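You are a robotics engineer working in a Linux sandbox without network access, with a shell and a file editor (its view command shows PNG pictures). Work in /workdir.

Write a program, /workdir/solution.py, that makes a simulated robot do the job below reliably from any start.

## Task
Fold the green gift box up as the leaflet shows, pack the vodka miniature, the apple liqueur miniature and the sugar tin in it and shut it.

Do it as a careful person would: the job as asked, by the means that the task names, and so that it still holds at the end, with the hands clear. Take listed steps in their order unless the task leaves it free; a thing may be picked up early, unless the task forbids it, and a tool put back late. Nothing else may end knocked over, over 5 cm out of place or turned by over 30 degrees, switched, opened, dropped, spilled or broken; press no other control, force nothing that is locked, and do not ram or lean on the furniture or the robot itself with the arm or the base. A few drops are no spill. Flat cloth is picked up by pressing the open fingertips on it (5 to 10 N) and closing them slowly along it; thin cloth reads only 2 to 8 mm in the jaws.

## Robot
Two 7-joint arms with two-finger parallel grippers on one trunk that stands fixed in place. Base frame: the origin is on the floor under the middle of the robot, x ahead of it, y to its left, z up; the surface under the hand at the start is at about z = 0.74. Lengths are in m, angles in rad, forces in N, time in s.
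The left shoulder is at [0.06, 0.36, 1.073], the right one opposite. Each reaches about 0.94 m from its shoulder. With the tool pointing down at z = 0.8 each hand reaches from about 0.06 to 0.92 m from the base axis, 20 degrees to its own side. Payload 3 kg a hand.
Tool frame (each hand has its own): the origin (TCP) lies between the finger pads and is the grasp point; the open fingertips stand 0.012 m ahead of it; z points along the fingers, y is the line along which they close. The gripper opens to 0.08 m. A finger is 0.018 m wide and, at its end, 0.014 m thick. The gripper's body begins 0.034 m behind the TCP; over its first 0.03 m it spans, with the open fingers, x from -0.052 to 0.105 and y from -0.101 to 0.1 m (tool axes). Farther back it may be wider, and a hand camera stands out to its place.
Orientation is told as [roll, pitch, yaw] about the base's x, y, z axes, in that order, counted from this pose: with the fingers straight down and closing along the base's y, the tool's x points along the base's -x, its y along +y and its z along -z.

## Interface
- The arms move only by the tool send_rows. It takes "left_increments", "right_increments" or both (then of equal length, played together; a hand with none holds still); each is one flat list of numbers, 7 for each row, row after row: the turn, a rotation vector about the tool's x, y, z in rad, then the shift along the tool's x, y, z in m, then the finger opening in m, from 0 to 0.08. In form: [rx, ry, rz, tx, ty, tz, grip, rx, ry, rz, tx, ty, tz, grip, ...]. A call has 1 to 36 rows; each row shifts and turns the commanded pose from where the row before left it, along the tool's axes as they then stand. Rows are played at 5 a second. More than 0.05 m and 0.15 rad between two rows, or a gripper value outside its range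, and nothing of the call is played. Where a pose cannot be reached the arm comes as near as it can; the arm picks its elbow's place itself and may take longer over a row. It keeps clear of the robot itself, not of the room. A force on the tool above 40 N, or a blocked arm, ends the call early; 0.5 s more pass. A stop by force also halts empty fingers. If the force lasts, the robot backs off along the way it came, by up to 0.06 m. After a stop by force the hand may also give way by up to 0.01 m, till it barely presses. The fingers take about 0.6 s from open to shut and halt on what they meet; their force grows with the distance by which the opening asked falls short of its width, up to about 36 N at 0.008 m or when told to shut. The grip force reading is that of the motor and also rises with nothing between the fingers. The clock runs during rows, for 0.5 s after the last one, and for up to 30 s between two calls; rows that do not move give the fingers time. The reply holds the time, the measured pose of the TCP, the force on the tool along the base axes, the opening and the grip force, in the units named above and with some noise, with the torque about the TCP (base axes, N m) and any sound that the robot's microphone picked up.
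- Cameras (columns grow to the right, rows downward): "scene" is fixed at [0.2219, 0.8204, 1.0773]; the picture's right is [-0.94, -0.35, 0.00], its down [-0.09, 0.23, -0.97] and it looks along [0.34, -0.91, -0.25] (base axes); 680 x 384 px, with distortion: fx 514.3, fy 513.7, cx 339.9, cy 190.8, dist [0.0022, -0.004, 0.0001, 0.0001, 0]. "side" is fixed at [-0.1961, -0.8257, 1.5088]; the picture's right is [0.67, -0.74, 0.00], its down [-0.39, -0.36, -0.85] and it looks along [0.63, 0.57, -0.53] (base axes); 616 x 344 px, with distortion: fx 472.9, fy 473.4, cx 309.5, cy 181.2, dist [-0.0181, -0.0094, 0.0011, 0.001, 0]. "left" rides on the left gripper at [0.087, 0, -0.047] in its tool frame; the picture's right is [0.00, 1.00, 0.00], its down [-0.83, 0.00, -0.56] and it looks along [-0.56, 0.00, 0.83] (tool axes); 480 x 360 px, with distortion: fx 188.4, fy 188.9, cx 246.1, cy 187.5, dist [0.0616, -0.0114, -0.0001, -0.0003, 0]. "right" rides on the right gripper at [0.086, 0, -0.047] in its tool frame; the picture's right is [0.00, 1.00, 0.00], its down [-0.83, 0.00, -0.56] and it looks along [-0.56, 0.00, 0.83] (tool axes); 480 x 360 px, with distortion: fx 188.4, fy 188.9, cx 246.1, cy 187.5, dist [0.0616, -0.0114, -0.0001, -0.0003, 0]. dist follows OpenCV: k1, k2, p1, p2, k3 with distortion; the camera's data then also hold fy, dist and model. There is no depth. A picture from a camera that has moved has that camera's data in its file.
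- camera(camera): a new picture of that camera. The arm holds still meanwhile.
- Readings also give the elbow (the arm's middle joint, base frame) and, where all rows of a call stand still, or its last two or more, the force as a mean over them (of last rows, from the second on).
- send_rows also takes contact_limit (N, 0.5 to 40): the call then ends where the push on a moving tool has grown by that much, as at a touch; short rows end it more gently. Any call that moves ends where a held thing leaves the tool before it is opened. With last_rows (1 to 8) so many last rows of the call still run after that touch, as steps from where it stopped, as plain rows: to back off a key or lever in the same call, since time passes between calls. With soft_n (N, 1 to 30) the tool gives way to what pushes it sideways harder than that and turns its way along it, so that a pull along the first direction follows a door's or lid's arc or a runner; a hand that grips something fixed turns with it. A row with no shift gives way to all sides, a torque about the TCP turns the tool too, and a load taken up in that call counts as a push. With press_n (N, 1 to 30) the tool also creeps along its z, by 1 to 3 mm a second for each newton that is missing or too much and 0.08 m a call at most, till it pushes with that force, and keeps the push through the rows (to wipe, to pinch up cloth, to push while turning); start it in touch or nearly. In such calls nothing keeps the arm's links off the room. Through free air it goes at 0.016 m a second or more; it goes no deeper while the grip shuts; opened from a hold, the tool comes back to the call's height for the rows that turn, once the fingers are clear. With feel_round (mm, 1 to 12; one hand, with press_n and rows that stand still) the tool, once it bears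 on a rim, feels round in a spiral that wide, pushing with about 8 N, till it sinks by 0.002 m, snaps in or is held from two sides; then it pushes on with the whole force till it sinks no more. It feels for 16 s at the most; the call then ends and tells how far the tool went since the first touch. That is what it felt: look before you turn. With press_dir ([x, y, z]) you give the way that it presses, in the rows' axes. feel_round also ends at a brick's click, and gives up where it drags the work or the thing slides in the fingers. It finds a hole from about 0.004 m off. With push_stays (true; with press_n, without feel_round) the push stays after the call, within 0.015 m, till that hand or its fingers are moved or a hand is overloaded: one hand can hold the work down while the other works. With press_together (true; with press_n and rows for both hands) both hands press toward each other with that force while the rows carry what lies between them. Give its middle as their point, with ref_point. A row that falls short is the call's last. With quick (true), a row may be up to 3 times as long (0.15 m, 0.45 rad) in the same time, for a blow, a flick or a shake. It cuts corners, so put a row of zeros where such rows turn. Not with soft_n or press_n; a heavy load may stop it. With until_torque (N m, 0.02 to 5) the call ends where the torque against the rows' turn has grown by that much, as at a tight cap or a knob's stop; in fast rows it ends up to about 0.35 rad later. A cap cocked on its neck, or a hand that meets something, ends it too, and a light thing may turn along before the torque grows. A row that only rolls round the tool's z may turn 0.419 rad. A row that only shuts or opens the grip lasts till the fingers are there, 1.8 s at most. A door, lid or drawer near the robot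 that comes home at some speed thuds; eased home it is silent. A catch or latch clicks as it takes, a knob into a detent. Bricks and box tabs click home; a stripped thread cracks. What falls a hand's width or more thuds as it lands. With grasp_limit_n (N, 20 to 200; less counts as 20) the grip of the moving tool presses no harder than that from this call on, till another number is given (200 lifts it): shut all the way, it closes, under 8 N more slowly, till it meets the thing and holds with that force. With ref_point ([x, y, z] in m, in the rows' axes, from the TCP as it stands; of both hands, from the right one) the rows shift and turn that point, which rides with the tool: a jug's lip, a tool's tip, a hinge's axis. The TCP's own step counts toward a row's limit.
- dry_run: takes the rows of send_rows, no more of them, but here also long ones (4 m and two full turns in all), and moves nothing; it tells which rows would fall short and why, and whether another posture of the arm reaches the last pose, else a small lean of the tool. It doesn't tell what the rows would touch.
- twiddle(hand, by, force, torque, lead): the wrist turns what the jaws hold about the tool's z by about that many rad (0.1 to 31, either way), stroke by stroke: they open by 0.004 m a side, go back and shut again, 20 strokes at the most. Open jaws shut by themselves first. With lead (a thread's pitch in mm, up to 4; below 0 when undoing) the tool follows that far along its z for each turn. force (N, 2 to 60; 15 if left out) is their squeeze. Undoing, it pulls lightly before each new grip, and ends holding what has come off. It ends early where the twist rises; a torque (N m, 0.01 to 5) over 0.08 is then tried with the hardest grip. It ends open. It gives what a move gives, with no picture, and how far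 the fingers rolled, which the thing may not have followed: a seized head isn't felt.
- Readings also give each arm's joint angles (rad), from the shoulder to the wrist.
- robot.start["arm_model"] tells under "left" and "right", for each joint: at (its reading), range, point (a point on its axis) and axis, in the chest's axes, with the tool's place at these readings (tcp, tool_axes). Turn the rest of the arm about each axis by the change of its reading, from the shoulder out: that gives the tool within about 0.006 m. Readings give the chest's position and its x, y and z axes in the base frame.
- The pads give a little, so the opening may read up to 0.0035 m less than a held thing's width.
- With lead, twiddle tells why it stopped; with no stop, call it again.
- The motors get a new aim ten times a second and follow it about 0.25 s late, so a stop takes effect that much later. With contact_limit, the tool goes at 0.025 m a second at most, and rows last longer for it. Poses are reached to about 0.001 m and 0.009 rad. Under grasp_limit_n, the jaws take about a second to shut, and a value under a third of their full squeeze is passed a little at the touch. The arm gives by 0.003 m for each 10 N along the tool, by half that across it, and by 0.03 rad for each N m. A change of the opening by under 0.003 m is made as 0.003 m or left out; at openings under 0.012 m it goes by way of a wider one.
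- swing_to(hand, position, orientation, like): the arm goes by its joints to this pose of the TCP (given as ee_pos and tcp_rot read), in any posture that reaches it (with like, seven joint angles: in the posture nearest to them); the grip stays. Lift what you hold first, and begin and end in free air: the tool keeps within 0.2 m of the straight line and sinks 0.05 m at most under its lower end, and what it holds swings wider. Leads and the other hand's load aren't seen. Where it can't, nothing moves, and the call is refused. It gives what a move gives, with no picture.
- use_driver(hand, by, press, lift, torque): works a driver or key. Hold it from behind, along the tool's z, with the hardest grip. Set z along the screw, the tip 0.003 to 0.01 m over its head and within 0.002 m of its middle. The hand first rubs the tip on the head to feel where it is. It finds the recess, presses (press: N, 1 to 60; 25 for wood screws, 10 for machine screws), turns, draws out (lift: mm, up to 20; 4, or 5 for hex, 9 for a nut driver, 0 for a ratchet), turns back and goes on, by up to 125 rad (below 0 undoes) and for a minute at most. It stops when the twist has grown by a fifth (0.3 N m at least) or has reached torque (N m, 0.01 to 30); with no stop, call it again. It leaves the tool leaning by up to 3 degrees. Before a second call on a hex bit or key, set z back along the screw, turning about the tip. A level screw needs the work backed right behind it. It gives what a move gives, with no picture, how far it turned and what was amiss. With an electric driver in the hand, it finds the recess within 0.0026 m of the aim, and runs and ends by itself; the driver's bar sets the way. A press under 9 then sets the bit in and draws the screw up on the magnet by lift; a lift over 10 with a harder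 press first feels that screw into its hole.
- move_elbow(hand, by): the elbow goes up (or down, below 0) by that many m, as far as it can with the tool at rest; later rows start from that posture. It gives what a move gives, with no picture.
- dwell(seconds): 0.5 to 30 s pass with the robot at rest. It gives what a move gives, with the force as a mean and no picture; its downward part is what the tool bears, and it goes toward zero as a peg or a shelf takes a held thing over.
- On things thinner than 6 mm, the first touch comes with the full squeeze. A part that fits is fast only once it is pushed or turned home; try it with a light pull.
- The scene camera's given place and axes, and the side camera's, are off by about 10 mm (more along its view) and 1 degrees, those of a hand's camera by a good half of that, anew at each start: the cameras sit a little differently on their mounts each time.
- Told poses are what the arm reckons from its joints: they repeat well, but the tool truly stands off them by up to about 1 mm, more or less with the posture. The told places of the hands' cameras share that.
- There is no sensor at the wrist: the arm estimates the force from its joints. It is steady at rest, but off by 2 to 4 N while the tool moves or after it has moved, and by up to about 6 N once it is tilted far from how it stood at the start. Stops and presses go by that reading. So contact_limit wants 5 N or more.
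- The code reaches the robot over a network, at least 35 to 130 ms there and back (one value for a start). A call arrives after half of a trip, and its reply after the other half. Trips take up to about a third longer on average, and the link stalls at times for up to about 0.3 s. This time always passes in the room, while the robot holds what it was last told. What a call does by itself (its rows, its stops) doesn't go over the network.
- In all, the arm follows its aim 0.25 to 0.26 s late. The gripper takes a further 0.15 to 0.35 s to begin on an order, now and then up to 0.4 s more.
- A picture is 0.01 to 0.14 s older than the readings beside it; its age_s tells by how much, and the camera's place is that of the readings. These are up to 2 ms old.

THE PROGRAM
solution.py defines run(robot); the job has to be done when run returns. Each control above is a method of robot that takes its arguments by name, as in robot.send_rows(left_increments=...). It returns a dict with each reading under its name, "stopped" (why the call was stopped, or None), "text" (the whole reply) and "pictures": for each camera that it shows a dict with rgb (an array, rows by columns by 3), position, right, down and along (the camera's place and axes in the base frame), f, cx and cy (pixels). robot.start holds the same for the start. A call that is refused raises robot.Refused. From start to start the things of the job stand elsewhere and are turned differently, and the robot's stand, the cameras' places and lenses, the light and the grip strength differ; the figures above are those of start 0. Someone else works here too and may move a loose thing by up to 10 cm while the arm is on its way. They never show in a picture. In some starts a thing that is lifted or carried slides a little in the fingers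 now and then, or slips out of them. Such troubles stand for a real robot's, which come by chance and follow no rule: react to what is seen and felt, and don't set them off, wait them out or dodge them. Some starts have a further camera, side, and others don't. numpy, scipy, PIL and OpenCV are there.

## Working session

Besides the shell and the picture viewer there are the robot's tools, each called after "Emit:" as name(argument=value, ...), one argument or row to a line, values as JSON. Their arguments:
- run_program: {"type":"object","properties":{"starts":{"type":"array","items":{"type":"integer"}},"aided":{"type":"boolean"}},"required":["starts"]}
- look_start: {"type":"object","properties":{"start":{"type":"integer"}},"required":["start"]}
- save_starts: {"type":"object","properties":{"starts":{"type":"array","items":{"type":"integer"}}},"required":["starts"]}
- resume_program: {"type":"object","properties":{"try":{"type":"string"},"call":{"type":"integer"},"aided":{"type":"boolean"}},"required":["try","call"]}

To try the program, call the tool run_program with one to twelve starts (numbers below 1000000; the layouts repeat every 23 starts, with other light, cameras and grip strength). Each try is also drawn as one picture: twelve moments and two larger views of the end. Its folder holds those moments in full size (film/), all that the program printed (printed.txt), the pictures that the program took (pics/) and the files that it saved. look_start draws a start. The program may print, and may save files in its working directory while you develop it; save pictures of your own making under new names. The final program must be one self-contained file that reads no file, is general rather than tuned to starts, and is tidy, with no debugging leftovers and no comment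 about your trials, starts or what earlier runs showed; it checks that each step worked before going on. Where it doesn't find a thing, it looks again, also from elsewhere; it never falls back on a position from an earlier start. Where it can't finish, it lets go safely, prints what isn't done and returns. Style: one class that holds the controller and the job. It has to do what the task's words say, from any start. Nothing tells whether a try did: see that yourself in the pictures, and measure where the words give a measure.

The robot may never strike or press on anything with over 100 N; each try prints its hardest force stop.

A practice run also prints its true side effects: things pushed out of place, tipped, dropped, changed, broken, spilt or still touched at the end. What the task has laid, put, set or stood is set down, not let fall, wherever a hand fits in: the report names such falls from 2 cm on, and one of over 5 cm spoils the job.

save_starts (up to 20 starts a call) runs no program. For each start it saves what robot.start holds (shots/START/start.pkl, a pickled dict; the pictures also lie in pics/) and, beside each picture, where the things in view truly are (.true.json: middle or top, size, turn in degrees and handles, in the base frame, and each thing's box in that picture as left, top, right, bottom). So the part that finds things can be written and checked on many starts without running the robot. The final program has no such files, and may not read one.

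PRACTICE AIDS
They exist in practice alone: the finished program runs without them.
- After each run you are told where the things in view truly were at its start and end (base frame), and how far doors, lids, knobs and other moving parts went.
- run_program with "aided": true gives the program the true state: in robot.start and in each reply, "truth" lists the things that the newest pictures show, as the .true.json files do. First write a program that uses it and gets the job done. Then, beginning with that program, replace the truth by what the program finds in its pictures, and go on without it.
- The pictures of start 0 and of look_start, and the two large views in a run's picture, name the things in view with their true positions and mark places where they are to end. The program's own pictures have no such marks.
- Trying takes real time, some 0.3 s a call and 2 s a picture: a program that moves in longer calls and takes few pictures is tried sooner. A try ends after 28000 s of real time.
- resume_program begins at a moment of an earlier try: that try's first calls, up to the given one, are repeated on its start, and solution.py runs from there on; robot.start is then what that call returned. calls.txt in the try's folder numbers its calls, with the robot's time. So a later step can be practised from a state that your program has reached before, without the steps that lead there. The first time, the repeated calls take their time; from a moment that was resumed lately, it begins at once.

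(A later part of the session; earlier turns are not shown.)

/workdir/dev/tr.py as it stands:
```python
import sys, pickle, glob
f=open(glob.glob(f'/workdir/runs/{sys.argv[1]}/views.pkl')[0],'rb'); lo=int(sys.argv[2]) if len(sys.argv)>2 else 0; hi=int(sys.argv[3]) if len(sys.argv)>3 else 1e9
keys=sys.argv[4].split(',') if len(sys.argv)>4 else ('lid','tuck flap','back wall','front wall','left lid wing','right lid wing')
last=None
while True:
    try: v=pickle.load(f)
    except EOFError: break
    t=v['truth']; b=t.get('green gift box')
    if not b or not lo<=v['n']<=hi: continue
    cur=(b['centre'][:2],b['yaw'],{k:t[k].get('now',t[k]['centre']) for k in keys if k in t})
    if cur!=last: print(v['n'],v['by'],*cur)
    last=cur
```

```bash
cd /workdir; sed -n 250,600p dev/vis.py
```

```text
    source = np.einsum('ni,nij->nj', eye[:3, 3] - T[:, :3, 3], T[:, :3, :3])
    out = at_height(RIM_NORMAL, 0)
    along, sight = np.cross((0, 0, 1), out), source - at_height(RIM_POINT, 1.5)
    sight /= np.linalg.norm(sight, axis=1)[:, None]
    away = np.cross(along, sight) * np.sign(sight[:, 2:])
    away /= np.linalg.norm(away, axis=1)[:, None] + 1e-9
    onward = np.einsum('nki,nkj,nj->ni', T[:, :3, :3], poses[RIM_BEYOND][:, :3, :3], out)
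    local = at_height(RIM_POINT, 1.5) + 1.5 * np.where(cut[:, None], np.sign(sight) * (0, 0, 1), away)
    world = np.einsum('nij,nj->ni', T[:, :3, :3], local) + T[:, :3, 3]
    pixel = project(view, eye, world)
    tangent = project(view, eye, world + np.einsum('nij,nj->ni', T[:, :3, :3], along)) - pixel
    size = np.linalg.norm(tangent, axis=1) + 1e-9
    normal = tangent[:, ::-1] * (-1, 1) * np.sign(sight[:, 2:]) / size[:, None]
    keep = in_frame(view, pixel) & (cut | ((onward * away).sum(1) < -0.05)) & (np.abs(sight[:, 2]) > 0.1)
    keep[keep] = ~behind_hands(view, eye, world[keep])
    backed = np.zeros(len(keep), bool)
    for j, P in enumerate(poses):
        met, gap = crossing(j, P, eye, world)
        met &= (RIM_PANEL != j) & (RIM_BEYOND != j)
        keep &= ~(met & (gap < 4))
        backed |= met
    backed &= ~(cut & ((out * sight).sum(1) * size > 0.4))
    return [a[keep] for a in (RIM_PANEL, local, pixel, normal, backed, np.minimum(size, 1))]


def find_edges(view, pixel, normal, backed, reach):
    """How far along each normal the green changes most like a card's edge, and how clearly."""
    offsets = np.arange(-reach - 2, reach + 3)
    line = pixel[:, None] + offsets[:, None] * normal[:, None]
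    tangent = (normal[:, ::-1] * (1, -1))[:, None]
    profile = np.mean([sample(view['green'], line + t * tangent) for t in (-2.4, -1.2, 0, 1.2, 2.4)], axis=0)
    fall = profile[:, :-2] - profile[:, 2:]
    fall[backed] = np.abs(fall[backed])
    before, peak, after = fall[:, :-2], fall[:, 1:-1], fall[:, 2:]
    level = np.maximum(profile[:, :-4], profile[:, 4:])
    clear = np.clip((peak - 3) / (0.3 * np.maximum(level, 12)) - 0.3, 0, 1) * (peak >= before) * (peak > after) * (profile[:, :-4] > 7)
    best = (clear * np.exp(-(offsets[2:-2] / reach) ** 2)).argmax(1)[:, None]
    before, peak, after, clear = (np.take_along_axis(a, best, 1)[:, 0] for a in (before, peak, after, clear))
    return best[:, 0] - reach + np.clip((after - before) / np.maximum(2 * (2 * peak - before - after), 1e-6), -0.5, 0.5), clear


Fit = namedtuple('Fit', 'shape share merit')


def fit(views, guess, doubt, reaches=(10, 7, 5, 3, 2, 2)):
    """Fits the values named in `doubt` to the edges in the views. Returns the shape, the share of edges found and a merit to rank fits by."""
    shape, keys = dict(guess), list(doubt)
    firmness = 1 / np.array([doubt[k] for k in keys]) ** 2
    for reach in reaches:
        nudged = [dict(shape, **{k: shape.get(k, 0) + 0.05}) for k in keys]
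        poses = [placed(other) for other in nudged]
        rows = []
        for view in views:
            panel, local, pixel, normal, backed, size = edges_in(view, shape)
            if len(panel):
                slopes = [((project(view, eye_of(view, other), np.einsum('nij,nj->ni', P[panel, :3, :3], local) + P[panel, :3, 3]) - pixel) * normal).sum(1) / 0.05
                          for other, P in zip(nudged, poses)]
                rows.append((np.array(slopes).T, *find_edges(view, pixel, normal, backed, reach), size, backed))
        if not rows:
            return Fit(shape, 0.0, 0.0)
        slopes, offset, clear, size, backed = (np.concatenate(column) for column in zip(*rows))
        step = np.zeros(len(keys))
        for scale in np.geomspace(reach, max(reach / 8, 0.4), 8):
            weight = 0.5 * clear * size / (1 + ((offset - slopes @ step) / (1.5 * scale)) ** 2) ** 2 / scale ** 2
            normal_matrix = slopes.T @ (slopes * weight[:, None]) + np.diag(firmness)
            step = np.linalg.solve(normal_matrix, slopes.T @ (weight * offset) - firmness * [shape.get(k, 0) - guess.get(k, 0) for k in keys])
        shape.update({k: shape.get(k, 0) + d for k, d in zip(keys, step)})
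    found = size * ((clear > 0.3) & (np.abs(offset - slopes @ step) < 1.5))
    return Fit(shape, found[~backed].sum() / (size[~backed].sum() + 5), found @ np.where(backed, 0.7, 2) - size @ np.where(backed, 0.2, 1))


def make_view(name, picture, hands):
    rgb = np.asarray(picture['rgb'], np.float32)
    axes = Rotation.from_matrix(np.array([picture[k] for k in ('right', 'down', 'along')]).T).as_matrix()
    return {'name': name, 'hands': hands, 'rgb': rgb, 'green': cv2.GaussianBlur(rgb @ np.float32([-0.5, 1, -0.5]), (0, 0), 0.6),
            'pose': pose(np.array(picture['position']) * 1e3, axes), 'dist': picture.get('dist', (0, 0)),
            'focal': (picture['f'], picture.get('fy', picture['f'])), 'centre': (picture['cx'], picture['cy'])}


def climb(score, starts, strides, rounds=5):
    """Pattern search from each start. Returns the highest score and where it is."""
    peaks = []
    for best in np.array(starts, float):
        top, halved = score(best), 0
        while halved < rounds:
            moves = np.diag(strides) / 2 ** halved
            value, trial = max(((score(t), t) for t in np.r_[best + moves, best - moves]), key=lambda pair: pair[0])
            top, best, halved = (value, trial, halved) if value > top else (top, best, halved + 1)
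        peaks.append((top, best))
    return max(peaks, key=lambda pair: pair[0])


def silhouette(size, polygons):
    mask = np.zeros(size, np.uint8)
    for polygon in polygons:
        cv2.fillPoly(mask, [np.int32(np.clip(polygon, -2000, 2000) * 16)], 1, shift=4)
    return mask


def is_green(view):
    return view['green'] > 0.2 * view['rgb'][..., 1] + 3


def ground(view, eye, z=0.0):
    """For each block of 4 by 4 pixels, where its ray meets this height above the table, and whether it gets there past the hands."""
    rows, columns = (n // 4 for n in view['green'].shape)
    flat = bent = (np.indices((rows, columns))[::-1].reshape(2, -1).T * 4 + 1.5 - view['centre']) / view['focal']
    for _ in range(3):
        r2 = (flat ** 2).sum(-1, keepdims=True)
        flat = bent / (1 + view['dist'][0] * r2 + view['dist'][1] * r2 ** 2)
    rays = at_height(flat, 1) @ eye[:3, :3].T
    points = eye[:3, 3] + rays * (TABLE + z - eye[2, 3]) / np.minimum(rays[:, 2:], -0.05)
    return points.reshape(rows, columns, 3), ~behind_hands(view, eye, points).reshape(rows, columns)


def blocks(mask):
    return cv2.resize(np.float32(mask), None, fx=0.25, fy=0.25, interpolation=cv2.INTER_AREA)


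def outlines_of(shape):
    return [moved(T, at_height(PANELS[name][3], 1.5)) for name, T in panel_poses(shape).items()]


def search(views, shape, outlines, masks, xs, yaws, penalty=1.0):
    """The place and turn on the table at which these outlines cover the views' masks best."""
    points, cuts = np.concatenate(outlines), np.cumsum([len(o) for o in outlines])[:-1]
    eyes = [eye_of(view, shape) for view in views]
    gains = [blocks(mask) - penalty * blocks(~mask) * ground(view, eye)[1] for view, eye, mask in zip(views, eyes, masks)]

    def score(place):
        world = moved(on_table(*place), points)
        return sum((silhouette(gain.shape, np.split((project(view, eye, world) - 1.5) / 4, cuts)) * gain).sum()
                   for view, eye, gain in zip(views, eyes, gains))

    starts = [max(((x, y, yaw) for x in xs for y in range(-360, 450, 60)), key=score) for yaw in yaws]
    return climb(score, starts, (32, 32, 12))[1]


def search_box(views, shape, yaws=range(-270, 90, 30)):
    place = search(views, shape, outlines_of(shape), [is_green(view) for view in views], range(300, 750, 80), yaws)
    return dict(shape, **dict(zip(PLACE, place)))


def track(views, shape, loose, changed):
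    """Follows the box and its loose creases to where the views show them. The changed creases may stand at any angle."""
    def best(fits):
        return max(fits, key=lambda other: other.merit)

    def follow(guess):
        result = fit(views, guess, doubt)
        for name in changed:
            rival = best(fit(views, {**result.shape, name: angle}, {name: 10}, (6, 3, 2)) for angle in range(-6, 110, 12))
            if rival.merit > result.merit + 3:
                result = best(fit(views, {**start, **{k: rival.shape[k] for k in changed}}, doubt, (5, 3, 2, 2)) for start in (guess, rival.shape))
        return result

    doubt = dict(x=10, y=10, yaw=3, **{name: 8 if name in changed else 2 for name in loose})
    near = follow(shape)
    return near if near.share > 0.6 else best([near, follow(search_box(views, shape, shape['yaw'] + np.array([-25, 0, 25])))])


# ---------------------------------------------------------------------- seeing the table and the gifts

def find_table(views, shape):
    """The table's frame: the origin at its near right corner, x away from the robot, y along its front edge."""
    eyes = [eye_of(view, shape) for view in views]
    lights = [np.where(ground(view, eye)[1].repeat(4, 0).repeat(4, 1) & ~is_green(view), np.log(view['rgb'].mean(-1) + 10), np.float32('nan'))
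              for view, eye in zip(views, eyes)]

    def best_edge(frame, offsets, span):
        points = moved(frame, np.stack(np.broadcast_arrays(offsets[:, None], span, 0), -1))
        rises = 0
        for view, eye, light in zip(views, eyes, lights):
            pixels = project(view, eye, points)
            values = np.where(in_frame(view, pixels), sample(light, pixels), np.nan)
            rises = rises + np.nansum(np.clip(values[3:] - values[:-3], -0.6, 0.6), axis=1)
        return rises.max(), frame @ shift(x=(offsets[3:] + offsets[:-3])[rises.argmax()] / 2)

    fronts = [best_edge(on_table(0, 0, yaw), np.arange(130, 560, 4), np.arange(-600, 700, 10)) for yaw in steps(-30, 30, 0.5)]
    front = max(fronts, key=lambda pair: pair[0])[1]
    return best_edge(front @ pose((0, 0, 0), rz(90)), np.arange(-800, 100, 4), np.arange(-300, 0, 5))[1] @ pose((0, 0, 0), rz(-90))


def table_colour(view, shape, table):
    points, clear = ground(view, eye_of(view, shape))
    x, y, _ = np.moveaxis(moved(inverse(table), points), -1, 0)
    return np.median(view['rgb'][2::4, 2::4][clear & (x > 20) & (x < 450) & (y > 20) & (blocks(is_green(view)) == 0)], axis=0)


def tinted(view, white, hues, saturation):
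    hue, strength, value = cv2.split(cv2.cvtColor(cv2.GaussianBlur(view['rgb'], (0, 0), 0.7) / np.float32(white), cv2.COLOR_RGB2HSV))
    return (hue > hues[0]) & (hue < hues[1]) & (strength > saturation) & (value * strength * white.mean() > 14)


SHEET = pose((0, 0, 0), rz(-90) @ rx(70))


def find_leaflet(views, shape, whites):
    """The leaflet's frame, from its nine green drawings: the origin in the middle of its front foot, x toward its back."""
    rows = ((54, 52), (146, 28), (236, 42))
    drawings = [moved(SHEET @ shift(u, v), at_height(both([(half, -30), (half, 30)]), 0)) for u in (-137, 0, 137) for v, half in rows]
    masks = []
    for view in views:
        card = silhouette(view['green'].shape, [project(view, eye_of(view, shape), moved(placed(shape)[0], o)) for o in outlines_of(shape)])
        masks.append(tinted(view, whites[view['name']], (100, 170), 0.13) & (cv2.dilate(card, np.ones((7, 7))) == 0))
    return on_table(*search(views, shape, drawings, masks, range(640, 1000, 25), range(-40, 41, 8), 0.3))


def prism(outline, low, high):
    return np.r_[at_height(outline, low), at_height(outline, high)]


Form = namedtuple('Form', 'body labels solid yaws width grips')
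Gift = namedtuple('Gift', 'form hues saturation slot')
FLASK = prism(both([(21, -48), (21, 17), (16, 24), (7, 31)]), 1.5, 18.5)
DRUM = prism(23.5 * polar(np.arange(0, 360, 20)).T, 0, 19)
BOTTLE = Form(FLASK, [at_height(both([(18, -37), (18, 8.5)]), 20)], prism(both([(7, -48), (21, -48), (21, -26), (21, -4), (21, 17), (8, 48)]), 0, 20),
              range(0, 360, 45), 41.6, [pose((0, -6, 18), rz(yaw) @ DOWN) for yaw in (90, -90)])
TIN = Form(DRUM, [], DRUM, [0], 45.2, [pose((0, 0, 23), rz(yaw) @ DOWN) for yaw in range(0, 360, 15)])
GIFTS = {'vodka miniature': Gift(BOTTLE, (190, 235), 0.3, -1), 'apple liqueur miniature': Gift(BOTTLE, (70, 112), 0.45, 1),
         'sugar tin': Gift(TIN, (25, 55), 0.38, 0)}


def glare_in(view, white, colour):
    """The pale spots inside the patches of a colour, where glass or tin mirrors the light."""
    patches = cv2.findContours(cv2.morphologyEx(np.uint8(colour), cv2.MORPH_CLOSE, np.ones((7, 7))), cv2.RETR_EXTERNAL, cv2.CHAIN_APPROX_SIMPLE)[0]
    return (silhouette(colour.shape, [cv2.convexHull(patch)[:, 0] for patch in patches]) > 0) & (view['rgb'].sum(-1) > 0.85 * white.sum())


def fit_gift(gift, views, shape, whites, posed, starts, strides):
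    """The pose posed(*values) in which the gift covers its colour best, or None if no view shows enough of it there."""
    eyes, gains = [eye_of(view, shape) for view in views], []
    for view, eye in zip(views, eyes):
        points, clear = ground(view, eye, posed(*starts[0])[2, 3] - TABLE + 15)
        for j, P in enumerate(placed(shape)):
            met, gap = crossing(j, P, eye, points)
            clear &= ~(met & (gap < 0))
        white, loss = whites[view['name']], -0.5 * clear.repeat(4, 0).repeat(4, 1)
        colour = tinted(view, white, gift.hues, gift.saturation)
        dark = view['rgb'].sum(-1) < 0.75 * white.sum()
        gains.append([np.where(colour | glare_in(view, white, colour), 1, loss), np.where(colour | dark, 0.6 * colour + 0.4 * dark, loss)])

    def covered(values):
        T = posed(*values)
        for view, eye, (on_body, on_label) in zip(views, eyes, gains):
            body = silhouette(on_body.shape, [cv2.convexHull(np.float32(project(view, eye, moved(T, gift.form.body))))[:, 0]])
            label = silhouette(on_body.shape, [project(view, eye, moved(T, outline)) for outline in gift.form.labels])
            yield on_body[body > label], on_label[label > 0]

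    best = climb(lambda values: sum(body.sum() + label.sum() for body, label in covered(values)), starts, strides)[1]
    return posed(*best) if any((body > 0).sum() > 0.3 * len(body) + 12 for body, _ in covered(best)) else None


def find_gift(gift, views, shape, table, whites, z=0.0):
    """The pose of a gift that lies at this height above the table, or None."""
    spots = []
    for view in views:
        points = ground(view, eye_of(view, shape), z + 12)[0][blocks(tinted(view, whites[view['name']], gift.hues, gift.saturation)) > 0.4]
        x, y, _ = moved(inverse(table), points).T
        spots += list(points[(x > -20) & (x < 700) & (y > -20) & (y < 1300), :2])
    if len(spots) < 4:
        return None
    spots = np.array(spots[::len(spots) // 500 + 1])
    near = np.linalg.norm(spots[:, None] - spots, axis=2) < np.ptp(gift.form.body[:, 1])
    middle = spots[near[near.sum(1).argmax()]].mean(0)
    centred = shift(y=-(gift.form.body[:, 1].max() + gift.form.body[:, 1].min()) / 2, z=z)
    starts = [(*middle, yaw) for yaw in gift.form.yaws]
    return fit_gift(gift, views, shape, whites, lambda *place: on_table(*place) @ centred, starts, (8, 8, 16 if len(starts) > 1 else 0))


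# ---------------------------------------------------------------------- making room

HUB = shift(y=46)
SHOULDERS = {'left': np.array([60, 360, 1073]), 'right': np.array([60, -360, 1073])}
STAND = np.array([(165, y, TABLE) for y in range(-500, 500, 20)])
TENT = np.array([(x, y, 275 - 2.75 * abs(x - 100)) for x in steps(0, 200, 8) for y in steps(-212, 212, 18)])
TENT_FOOT = TENT[(TENT[:, 0] == 0) | (np.abs(TENT[:, 1]) == 212)]
GAP_MAP = 2 * cv2.distanceTransform(1 - silhouette((400, 400), [(np.array(p[3]) - HUB[:2, 3]) / 2 + 200 for p in PANELS.values()]), cv2.DIST_L2, 5)


def gaps(places, points):
    """How near the flat blank comes to these points with its hub at each of these places."""
    c, s = polar(places[:, 2])[..., None]
    dx, dy = np.moveaxis(points[:, :2] - places[:, None, :2], -1, 0)
    row, column = np.clip(np.array([c * dy - s * dx, c * dx + s * dy]) / 2 + 200.5, 0, 399).astype(int)
    return GAP_MAP[row, column].min(1)


def along_route(route):
    return np.concatenate([np.linspace(a, b, int(np.abs((b - a) / (10, 10, 2)).max()) + 2) for a, b in zip(route, route[1:])])


def plan_route(start, table, leaflet, gifts):
    """The places of the hub on the way to where both arms work well, and the gifts that lie in that way."""
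    room = np.r_[STAND, moved(leaflet, TENT_FOOT)]
    solids = {name: moved(T, GIFTS[name].form.solid) for name, T in gifts.items()}

    def overhang(places, points):
        corners = np.array([moved(inverse(table) @ on_table(*place), points) for place in places])
        return np.maximum(-corners[..., :2].min((1, 2)), 0)

    def bother(name):
        return 4 if GIFTS[name].slot else 1

    goals = np.array([(x, y, yaw) for x in range(420, 580, 8) for y in range(-60, 240, 10) for yaw in (-93, -90, -87, -84)], float)
    cost = (((goals - (510, 50, -89)) / (60, 90, 8)) ** 2).sum(1) + np.linalg.norm(goals[:, :2] - start[:2], axis=1) / 200
    cost += np.maximum(20 - gaps(goals, room), 0) ** 2 / 20 + overhang(goals, at_height(both([(200, -135), (200, 0)]), 0))
    for side in SIDES:
        wrists = np.array([moved(on_table(*place), (side * 200, -140, 0)) for place in goals]) - SHOULDERS[hand_of(side)]
        cost += np.maximum(300 - np.hypot(wrists[:, 0], wrists[:, 1]), 0) / 8
    goal = goals[np.argmin(cost + sum(bother(name) * (gaps(goals, solid) < 40) for name, solid in solids.items()))]

    def in_the_way(places):
        spaces = {name: gaps(places, solid) for name, solid in solids.items()}
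        return [name for name, space in spaces.items() if space[1:].min() <= np.clip(space[0] - 3, 0, 10) or space[-1] < 40]

    def effort(route):
        places = along_route(route)
        space = gaps(places, room)
        return (sum(map(bother, in_the_way(places))) + max(min(space[0], 15) - space.min(), 0) + overhang(route[1:], DRUM * 5).max()
                + np.linalg.norm(np.diff(route[:, :2], axis=0), axis=1).sum() / 400 + len(route) / 10)

    pivots = [start[:2] + (x, y) for x in range(-120, 121, 20) for y in range(-100, 261, 20)]
    start = np.r_[start[:2], goal[2] + wrap(start[2] - goal[2])]
    route = min([np.array([start, goal])] + [np.array([start, (*p, start[2]), (*p, goal[2]), goal]) for p in pivots if p[1] < 260], key=effort)
    return route, in_the_way(along_route(route))


def clearance(T, width, points):
    local = moved(inverse(T), points)
    return min(np.maximum(low - local, local - high).max(1).min() for low, high in hand_parts(width))


def eased(hand, T):
    """This pose, leaning away from the shoulder about the fingertips if the wrist would come too near it."""
    x, y, z = moved(T, (0, 0, -207)) - SHOULDERS[hand]
    lean = np.clip(296 - np.hypot(x, y), 0, 50) / 3.5 if -115 < z < 110 else 0
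    return hinge(moved(T, (0, 0, 12)), turn((-y, x, 0) / np.hypot(x, y), lean)) @ T if lean > 1 else T


def strain(hand, T):
    """How far this pose lies outside what the arm reaches with ease, in mm and degrees."""
    x, y, z = moved(T, (0, 0, -207)) - SHOULDERS[hand]
    yaw = yaw_of(T @ pose((0, 0, 0), DOWN)) * (1 if hand == 'right' else -1)
    return max(305 - np.hypot(x, y), np.hypot(np.hypot(x, y) - 88, z) - 700, -60 - yaw, yaw - 170, 0)
```

```bash
cd /workdir; cat runs/070_start4/printed.txt | cut -c1-200; grep -v come_in runs/070_start4/log.txt | awk '{n=substr($1,2)+0} n>=160 && n<=232' | cut -c1-220
```

```text
Could not close the left side: a pose was out of reach
  (call 188)
Could not close the left side: stopped in row 6 (left hand): the force on the tool passed its limit at 64 N (the readings are from after the stop); the commanded pose is now the measured one
  (call 230)
Could not close the left side: stopped in row 6 (left hand): the force on the tool passed its limit at 48 N (the readings are from after the stop); the commanded pose is now the measured one
  (call 266)
Could not close the left side: stopped in row 6 (left hand): the force on the tool passed its limit at 60 N (the readings are from after the stop); the commanded pose is now the measured one
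  (call 302)
Could not close the left side: stopped in row 6 (left hand): the force on the tool passed its limit at 57 N (the readings are from after the stop); the commanded pose is now the measured one
  (call 338)
Could not close the left side: stopped in row 6 (left hand): the force on the tool passed its limit at 50 N (the readings are from after the stop); the commanded pose is now the measured one
  (call 384)
GAVE UP close the left side
ended at step 6, call 387, t=834.4
#162 close_right_side/roll_side l [-118   24   38] w=2.9 F=[-3  1  2] r [93  0 75] w=44.1 F=[2 0 4] 
#163 close_right_side/roll_side l [-117   24   39] w=2.9 F=[1 0 3] r [96  0 45] w=26.7 F=[-1  1  2] 
#164 close_right_side/roll_side/latch_side l [-117   24   39] w=2.9 F=[1 0 3] r [94  0 37] w=29.6 F=[ 1 -2  2] 
#165 close_right_side/roll_side/latch_side l [-121   25   39] w=2.9 F=[-5  3  2] r [96  0 38] w=10.7 F=[ 8 -5  4] 
#166 close_right_side/roll_side/latch_side l [-120   24   39] w=2.9 F=[-2  2  3] r [98  0 39] w=9.0 F=[ 2 -2  5] 
#167 close_right_side/roll_side/latch_side l [-119   24   38] w=2.9 F=[-2  4  0] r [99  0 38] w=10.7 F=[ 5 -3  3] 
#168 roll_side/latch_side/let_go l [-118   24   38] w=2.9 F=[-1  0  0] r [99  0 38] w=40.3 F=[1 0 0] 
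#169 roll_side/latch_side/let_go l [-118   24   38] w=2.9 F=[-2  0  0] r [ 99   0 102] w=40.3 F=[ 1 -1 -2] 
#170 close_right_side/roll_side/latch_side l [-118   24   38] w=2.9 F=[-2  0  0] r [ 99   0 102] w=0.0 F=[ 1 -1 -2] 
#171 close_right_side/roll_side/latch_side l [-118   24   38] w=2.9 F=[-1  1  1] r [99  0 84] w=0.0 F=[ 2 -2  0] 
#172 close_right_side/roll_side/latch_side l [-118   24   38] w=2.9 F=[-2  1  0] r [98  0 80] w=0.0 F=[ 6 -3 11] 
#173 close_right_side/roll_side/latch_side l [-118   24   38] w=2.9 F=[-1  0  2] r [ 99   0 112] w=29.9 F=[ 1 -1 -2] 
#174 close_right_side/roll_side/latch_side l [-118   24   38] w=2.9 F=[0 0 3] r [94  0 37] w=29.9 F=[ 0 -1  0] 
#175 close_right_side/roll_side/latch_side l [-121   24   38] w=2.9 F=[-7  1  1] r [96  0 37] w=11.0 F=[ 8 -1  1] 
#176 close_right_side/roll_side/latch_side l [-119   24   39] w=2.9 F=[-4 -1  1] r [99  0 38] w=8.7 F=[ 1 -2  3] 
#177 close_right_side/roll_side/latch_side l [-119   24   38] w=2.9 F=[-5  0  0] r [99  0 38] w=10.7 F=[ 4 -4  2] 
#178 roll_side/latch_side/let_go l [-118   24   38] w=2.9 F=[-1 -1  2] r [98  0 36] w=39.7 F=[ 0 -2  0] 
#179 roll_side/latch_side/let_go l [-118   24   38] w=2.9 F=[-1  0  3] r [ 99   0 102] w=39.7 F=[ 0 -1 -2] 
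#180 close_right_side/roll_side/latch_side l [-118   24   38] w=2.9 F=[-1  0  3] r [ 98   0 102] w=0.0 F=[ 0 -1 -2] 
#181 close_right_side/roll_side/latch_side l [-118   24   38] w=2.9 F=[-1  0  4] r [99  0 84] w=0.0 F=[-1  1 -1] 
#182 close_right_side/roll_side/latch_side l [-118   24   38] w=2.9 F=[-1  0  3] r [98  0 79] w=0.0 F=[0 0 8]  heard: click, click
#183 close_right_side/roll_side/latch_side l [-118   24   38] w=2.9 F=[-1  0  2] r [100   0 112] w=29.9 F=[ 1 -1 -1] 
#184 close_right_side/roll_side/latch_side l [-118   24   38] w=2.9 F=[-1  0  2] r [158   0 142] w=29.9 F=[ 0 -1  0] 
#185 close_right_side l [-111   23   41] w=2.9 F=[0 0 0] r [159   0 142] w=29.9 F=[ 1 -2  0] 
#186 close_right_side/let_go l [-111   23   41] w=19.7 F=[ 1 -1  1] r [159   0 142] w=29.9 F=[ 1 -2  0] 
#187 close_right_side l [-156    7  128] w=19.7 F=[ 0 -1  0] r [159   0 142] w=29.9 F=[ 1 -2  0] 
#189 back_off/back_off l [-295   21  172] w=19.7 F=[-2  1  0] r [159   0 202] w=29.9 F=[ 1 -1 -2] 
#190 back_off/back_off l [-295   21  233] w=19.7 F=[-1  0  1] r [158   0 202] w=29.9 F=[ 1 -1 -1] 
#198 LOOK close_left_side/watch/look 0.85 1.4s d=[-0.1  0.7  0.1] lfe=86.3+6.5 lbe=72.4+10.3 lo=0.2-2.3 lt=-0.2+1.9 li=-0.3+3.2
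#199 close_left_side/hold_front l [-227   -5  170] w=80.0 F=[-2  1  0] r [225 -61 160] w=80.0 F=[1 0 0] 
#200 close_left_side/hold_front/hover l [-227   -5  170] w=80.0 F=[-2  1  0] r [ 71 -62 125] w=40.0 F=[ 2 -1  0] 
#202 LOOK hold_front/hover/look 0.83 0.1s d=[-0.   0.5  0.1] li=-0.3+3.3
#203 close_left_side/hold_front l [-227   -5  170] w=80.0 F=[-2  0  0] r [ 70 -62  51] w=40.0 F=[-1  0 -1] 
#204 close_left_side/hold_front/pinch l [-227   -5  170] w=80.0 F=[-2  0  0] r [ 70 -62  51] w=2.9 F=[-1  1 -1] 
#206 LOOK close_left_side/look 0.82 0.1s d=[0.2 0.6 0.1] li=-0.3+3.3
#207 close_left_side/start_side/get_under l [-272   -5  117] w=0.0 F=[-1  0  0] r [ 70 -62 109] w=2.9 F=[ 0  1 -2] 
#208 close_left_side/start_side/get_under l [-239   -5   29] w=0.0 F=[-3  1  0] r [ 70 -62 109] w=2.9 F=[ 1  1 -2] 
#209 close_left_side/start_side/get_under l [-239   -5   28] w=0.0 F=[-4  0 -1] r [ 70 -62  51] w=2.9 F=[3 0 2] 
#210 close_left_side/start_side l [-165   -5  109] w=0.0 F=[-4  0 -1] r [ 70 -62  51] w=2.9 F=[3 0 0] 
#211 close_left_side/start_side/wait l [-165   -5  109] w=0.0 F=[-4  0 -1] r [ 70 -62  51] w=2.9 F=[3 0 0] 
#212 close_left_side/start_side l [-225  -10  170] w=0.0 F=[-2  0  0] r [ 71 -62  51] w=2.9 F=[1 0 0] 
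#214 LOOK close_left_side/start_side/look 0.79 0.7s d=[-0.1  1.   0. ] lt=1.3+0.0
#218 close_left_side/roll_side l [-93   0  76] w=44.1 F=[-3  1  2] r [ 70 -62  51] w=2.9 F=[ 2 -1 -1] 
#219 close_left_side/roll_side l [-95   0  45] w=25.8 F=[1 1 3] r [ 70 -62  51] w=2.9 F=[-1  0  0] 
#220 close_left_side/roll_side/latch_side l [-94   0  38] w=30.2 F=[2 1 4] r [ 70 -62  51] w=2.9 F=[-1 -1  0] 
#221 close_left_side/roll_side/latch_side l [-97   1  39] w=11.0 F=[-8  2  9] r [ 72 -62  51] w=2.9 F=[ 7 -2  2] 
#222 close_left_side/roll_side/latch_side l [-98   1  39] w=9.0 F=[-2  3  9] r [ 71 -62  51] w=2.9 F=[ 5 -2  1] 
#223 close_left_side/roll_side/latch_side l [-99   1  39] w=10.7 F=[-2  2  8] r [ 70 -62  51] w=2.9 F=[ 4 -1  0] 
#224 roll_side/latch_side/let_go l [-99   1  39] w=40.0 F=[1 1 1] r [ 70 -62  51] w=2.9 F=[ 2 -2 -1] 
#225 roll_side/latch_side/let_go l [-99   0 102] w=40.0 F=[0 1 1] r [ 70 -62  51] w=2.9 F=[ 3 -2  0] 
#226 close_left_side/roll_side/latch_side l [-98   0 102] w=0.0 F=[0 1 1] r [ 70 -62  51] w=2.9 F=[ 3 -2 -1] 
#227 close_left_side/roll_side/latch_side l [-100    0   84] w=0.0 F=[0 0 0] r [ 70 -62  51] w=2.9 F=[ 2 -2 -2] 
#228 close_left_side/roll_side/latch_side l [-99   0  79] w=0.0 F=[-1 -1  9] r [ 70 -62  51] w=2.9 F=[ 2 -1 -1] 
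#229 close_left_side/roll_side/latch_side l [-99   0 112] w=29.9 F=[-1  0 -1] r [ 70 -62  51] w=2.9 F=[ 2 -1 -1] 
#230 close_left_side/roll_side/latch_side l [-96   2  82] w=29.9 F=[-3  0 11] r [ 70 -62  51] w=2.9 F=[-1  1 -5] stopped in row 6 (left hand): the force on the tool passed its limit at 64 N (the readings are from after t
#231 back_off/back_off/let_go l [-95   2  81] w=29.9 F=[0 2 9] r [ 69 -61  51] w=22.9 F=[ 1 -1 -1] 
#232 back_off/back_off l [-95   2  81] w=29.9 F=[0 2 9] r [ 70 -61 150] w=22.9 F=[ 2 -1 -1] 
```

```bash
cd /workdir; grep -E "^#(188|189) " runs/070_start4/log.txt | cut -c1-700; grep -v come_in runs/070_start4/log.txt | awk '{n=substr($1,2)+0} n>=232 && n<=304' | cut -c1-200; python3 dev/tr.py 070_start4 130 390 | cut -c1-250 | head -50
```

```text
#188 close_left_side/watch/come_in l [-295   21  172] w=19.7 F=[-1  1  0] r [159   0 142] w=29.9 F=[ 1 -2  0] 
#189 back_off/back_off l [-295   21  172] w=19.7 F=[-2  1  0] r [159   0 202] w=29.9 F=[ 1 -1 -2] 
#232 back_off/back_off l [-95   2  81] w=29.9 F=[0 2 9] r [ 70 -61 150] w=22.9 F=[ 2 -1 -1] 
#233 back_off/back_off l [-91   1 148] w=29.9 F=[-1 -1  0] r [ 70 -61 150] w=22.9 F=[ 2 -1  0] 
#241 LOOK close_left_side/watch/look 0.67 1.7s d=[-0.1  1.8 -0. ] lfe=87.1+5.8 lo=51.8-2.7 lt=46.4+8.9 li=65.1-10.2
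#242 close_left_side/hold_front l [-225   -9  170] w=80.0 F=[-2 -1  0] r [225 -61 160] w=80.0 F=[ 1 -1 -2] 
#243 close_left_side/hold_front/hover l [-225   -9  170] w=80.0 F=[-2  0  0] r [ 70 -62 125] w=40.0 F=[ 3  0 -2] 
#245 LOOK hold_front/hover/look 0.58 0.4s d=[-0.3  1.2  0. ] lt=46.4+9.0 li=65.1-10.4
#246 close_left_side/hold_front l [-225   -9  170] w=80.0 F=[-1  0  1] r [ 69 -61  51] w=40.0 F=[0 0 0] 
#247 close_left_side/hold_front/pinch l [-225   -9  170] w=80.0 F=[-1  0  1] r [ 69 -61  51] w=2.9 F=[0 0 0] 
#249 LOOK close_left_side/look 0.56 0.4s d=[ 0.3  1.2 -0.1] lt=46.4+9.2 li=65.0-10.5
#253 close_left_side/roll_side l [-83   0  79] w=80.0 F=[-4  2 -2] r [ 70 -61  51] w=2.9 F=[ 2 -1  0] 
#254 close_left_side/roll_side l [-89   0  62] w=37.7 F=[-4  1  3] r [ 70 -62  51] w=2.9 F=[ 4 -2  0] 
#255 close_left_side/roll_side l [-95   0  45] w=26.1 F=[-1  0  1] r [ 70 -62  51] w=2.9 F=[-1  0  0] 
#256 close_left_side/roll_side/latch_side l [-94   0  38] w=30.2 F=[ 1 -1  2] r [ 70 -62  51] w=2.9 F=[-1  0  0] 
#257 close_left_side/roll_side/latch_side l [-96   1  38] w=10.4 F=[-5  1  3] r [ 72 -62  51] w=2.9 F=[ 6 -1  0] 
#258 close_left_side/roll_side/latch_side l [-98   1  38] w=9.0 F=[-2  0 -1] r [ 70 -62  51] w=2.9 F=[1 0 0] 
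#259 close_left_side/roll_side/latch_side l [-98   1  38] w=10.4 F=[-1  1  4] r [ 70 -62  51] w=2.9 F=[ 1 -1 -1] 
#260 roll_side/latch_side/let_go l [-97   1  38] w=40.3 F=[0 0 0] r [ 70 -62  51] w=2.9 F=[ 0  0 -1] 
#261 roll_side/latch_side/let_go l [-98   0 103] w=40.0 F=[-1 -1 -1] r [ 70 -62  51] w=2.9 F=[ 0 -1  0] 
#262 close_left_side/roll_side/latch_side l [-98   0 103] w=0.0 F=[-1 -1 -1] r [ 70 -62  51] w=2.9 F=[ 0 -1  0] 
#263 close_left_side/roll_side/latch_side l [-99   0  84] w=0.0 F=[-1  0  0] r [ 70 -62  51] w=2.9 F=[ 0 -1  0] 
#264 close_left_side/roll_side/latch_side l [-98   0  79] w=0.0 F=[-1 -3  9] r [ 70 -62  51] w=2.9 F=[0 0 0] 
#265 close_left_side/roll_side/latch_side l [-99   0 112] w=29.9 F=[-1  0 -1] r [ 70 -62  51] w=2.9 F=[ 0 -1  0] 
#266 close_left_side/roll_side/latch_side l [-96   2  81] w=29.9 F=[-1 -1  6] r [ 70 -60  51] w=2.9 F=[-1  1  0] stopped in row 6 (left hand): the force on the tool passed its limit at 48 N (the readi
#267 back_off/back_off/let_go l [-95   2  81] w=29.9 F=[-1 -1  6] r [ 71 -62  51] w=22.9 F=[-1  0  0] 
#268 back_off/back_off l [-95   2  81] w=29.9 F=[-1 -1  6] r [ 71 -61 149] w=22.9 F=[ 1  0 -1] 
#269 back_off/back_off l [-91   1 149] w=29.9 F=[-1  0  1] r [ 71 -61 149] w=22.9 F=[ 1 -1  0] 
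#277 LOOK close_left_side/watch/look 0.69 1.6s d=[ 0.5  2.1 -0.1] lfe=87.0+5.4 lo=51.9-6.1 lt=45.3+10.5 li=68.6-13.5
#278 close_left_side/hold_front l [-225  -12  170] w=80.0 F=[-3  1  1] r [226 -61 160] w=79.8 F=[2 0 1] 
#279 close_left_side/hold_front/hover l [-225  -12  170] w=80.0 F=[-2  0  0] r [ 70 -62 124] w=39.7 F=[2 0 0] 
#281 LOOK hold_front/hover/look 0.59 0.4s d=[0.4 0.9 0. ] lt=45.3+11.0 li=68.6-13.1
#282 close_left_side/hold_front l [-227  -11  170] w=80.0 F=[-2  0 -1] r [ 70 -61  51] w=39.7 F=[0 0 1] 
#283 close_left_side/hold_front/pinch l [-226  -11  170] w=80.0 F=[-2  0 -1] r [ 70 -61  51] w=2.9 F=[0 0 1] 
#285 LOOK close_left_side/look 0.59 0.4s d=[-0.   1.1 -0.1] lt=45.3+11.2 li=68.6-13.2
#289 close_left_side/roll_side l [-83   0  79] w=80.0 F=[-5  1 -2] r [ 70 -62  51] w=2.9 F=[ 1 -1  1] 
#290 close_left_side/roll_side l [-89   0  62] w=38.0 F=[-2  1  0] r [ 70 -62  52] w=2.9 F=[ 2 -1  2] 
#291 close_left_side/roll_side l [-95   0  45] w=26.4 F=[-1  0  1] r [ 70 -62  52] w=2.9 F=[0 0 1] 
#292 close_left_side/roll_side/latch_side l [-94   0  37] w=30.4 F=[ 0 -1  1] r [ 70 -62  52] w=2.9 F=[1 0 0] 
#293 close_left_side/roll_side/latch_side l [-97   1  38] w=10.4 F=[-7  1  0] r [ 72 -62  52] w=2.9 F=[ 9 -2  4] 
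#294 close_left_side/roll_side/latch_side l [-98   1  37] w=9.0 F=[-3  0  1] r [ 70 -61  51] w=2.9 F=[ 2 -1  0] 
#295 close_left_side/roll_side/latch_side l [-98   1  38] w=10.4 F=[-4  1  5] r [ 70 -62  52] w=2.9 F=[ 3 -2  1] 
#296 roll_side/latch_side/let_go l [-98   0  37] w=40.0 F=[0 0 1] r [ 70 -62  52] w=2.9 F=[ 0 -1  0] 
#297 roll_side/latch_side/let_go l [-99   0 102] w=40.0 F=[0 1 2] r [ 70 -62  52] w=2.9 F=[1 0 0] 
#298 close_left_side/roll_side/latch_side l [-98   0 102] w=0.0 F=[0 1 1] r [ 70 -62  52] w=2.9 F=[ 2 -1  0] 
#299 close_left_side/roll_side/latch_side l [-98   0  85] w=0.0 F=[-1  0  2] r [ 70 -62  52] w=2.9 F=[ 2 -1  1] 
#300 close_left_side/roll_side/latch_side l [-98   0  79] w=0.0 F=[-1 -3 12] r [ 70 -62  51] w=2.9 F=[ 1  0 -1] 
#301 close_left_side/roll_side/latch_side l [-98   0 112] w=29.9 F=[0 2 1] r [ 70 -62  52] w=2.9 F=[0 0 0] 
#302 close_left_side/roll_side/latch_side l [-94   1  81] w=29.9 F=[-1  1  0] r [ 70 -61  51] w=2.9 F=[0 0 0] stopped in row 6 (left hand): the force on the tool passed its limit at 60 N (the readings
#303 back_off/back_off/let_go l [-94   2  81] w=30.2 F=[0 0 7] r [ 70 -60  51] w=22.9 F=[0 0 0] 
#304 back_off/back_off l [-94   2  81] w=29.9 F=[0 0 7] r [ 70 -61 149] w=22.9 F=[ 1  1 -1] 
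130 close_right_side/watch/look [0.458, 0.142] -96.0 {'lid': 0.1, 'back wall': -0.0, 'front wall': 88.6, 'left lid wing': 0.0, 'right lid wing': 0.4}
138 close_right_side/look [0.458, 0.142] -96.0 {'lid': 0.1, 'back wall': -0.0, 'front wall': 89.8, 'left lid wing': 0.0, 'right lid wing': 0.4}
150 close_right_side/raise_back/look [0.458, 0.142] -96.0 {'lid': 0.1, 'back wall': 26.6, 'front wall': 89.6, 'left lid wing': 0.2, 'right lid wing': 0.4}
157 close_right_side/raise_back/look [0.457, 0.142] -96.0 {'lid': 0.1, 'back wall': 86.9, 'front wall': 88.5, 'left lid wing': 0.2, 'right lid wing': 0.4}
197 close_left_side/watch/look [0.464, 0.14] -93.0 {'lid': 0.1, 'back wall': 86.9, 'front wall': 88.5, 'left lid wing': 0.2, 'right lid wing': 0.4}
201 hold_front/hover/look [0.464, 0.14] -93.0 {'lid': 0.1, 'back wall': 87.7, 'front wall': 88.0, 'left lid wing': 0.2, 'right lid wing': 0.4}
205 close_left_side/look [0.464, 0.14] -93.0 {'lid': 0.1, 'back wall': 87.7, 'front wall': 89.3, 'left lid wing': 0.2, 'right lid wing': 0.4}
213 close_left_side/start_side/look [0.464, 0.139] -93.0 {'lid': 0.1, 'back wall': 86.1, 'front wall': 90.2, 'left lid wing': 0.2, 'right lid wing': 0.4}
244 hold_front/hover/look [0.464, 0.139] -93.0 {'lid': 0.1, 'back wall': 86.1, 'front wall': 90.0, 'left lid wing': 0.2, 'right lid wing': 0.4}
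248 close_left_side/look [0.464, 0.139] -93.0 {'lid': 0.1, 'back wall': 86.5, 'front wall': 90.1, 'left lid wing': 0.2, 'right lid wing': 0.4}
276 close_left_side/watch/look [0.465, 0.138] -93.0 {'lid': 0.1, 'back wall': 86.5, 'front wall': 90.1, 'left lid wing': 0.2, 'right lid wing': 0.4}
280 hold_front/hover/look [0.465, 0.138] -93.0 {'lid': 0.0, 'back wall': 86.5, 'front wall': 89.9, 'left lid wing': 0.2, 'right lid wing': 0.4}
284 close_left_side/look [0.466, 0.138] -93.0 {'lid': 0.0, 'back wall': 86.7, 'front wall': 89.9, 'left lid wing': 0.2, 'right lid wing': 0.4}
312 close_left_side/watch/look [0.467, 0.138] -94.0 {'lid': 0.0, 'back wall': 86.7, 'front wall': 89.9, 'left lid wing': 0.2, 'right lid wing': 0.4}
316 hold_front/hover/look [0.467, 0.138] -94.0 {'lid': 0.0, 'back wall': 86.7, 'front wall': 89.8, 'left lid wing': 0.2, 'right lid wing': 0.4}
320 close_left_side/look [0.468, 0.137] -94.0 {'lid': 0.0, 'back wall': 86.8, 'front wall': 89.8, 'left lid wing': 0.2, 'right lid wing': 0.4}
352 hold_front/hover/look [0.468, 0.137] -94.0 {'lid': 0.0, 'back wall': 86.8, 'front wall': 89.9, 'left lid wing': 0.2, 'right lid wing': 0.4}
```

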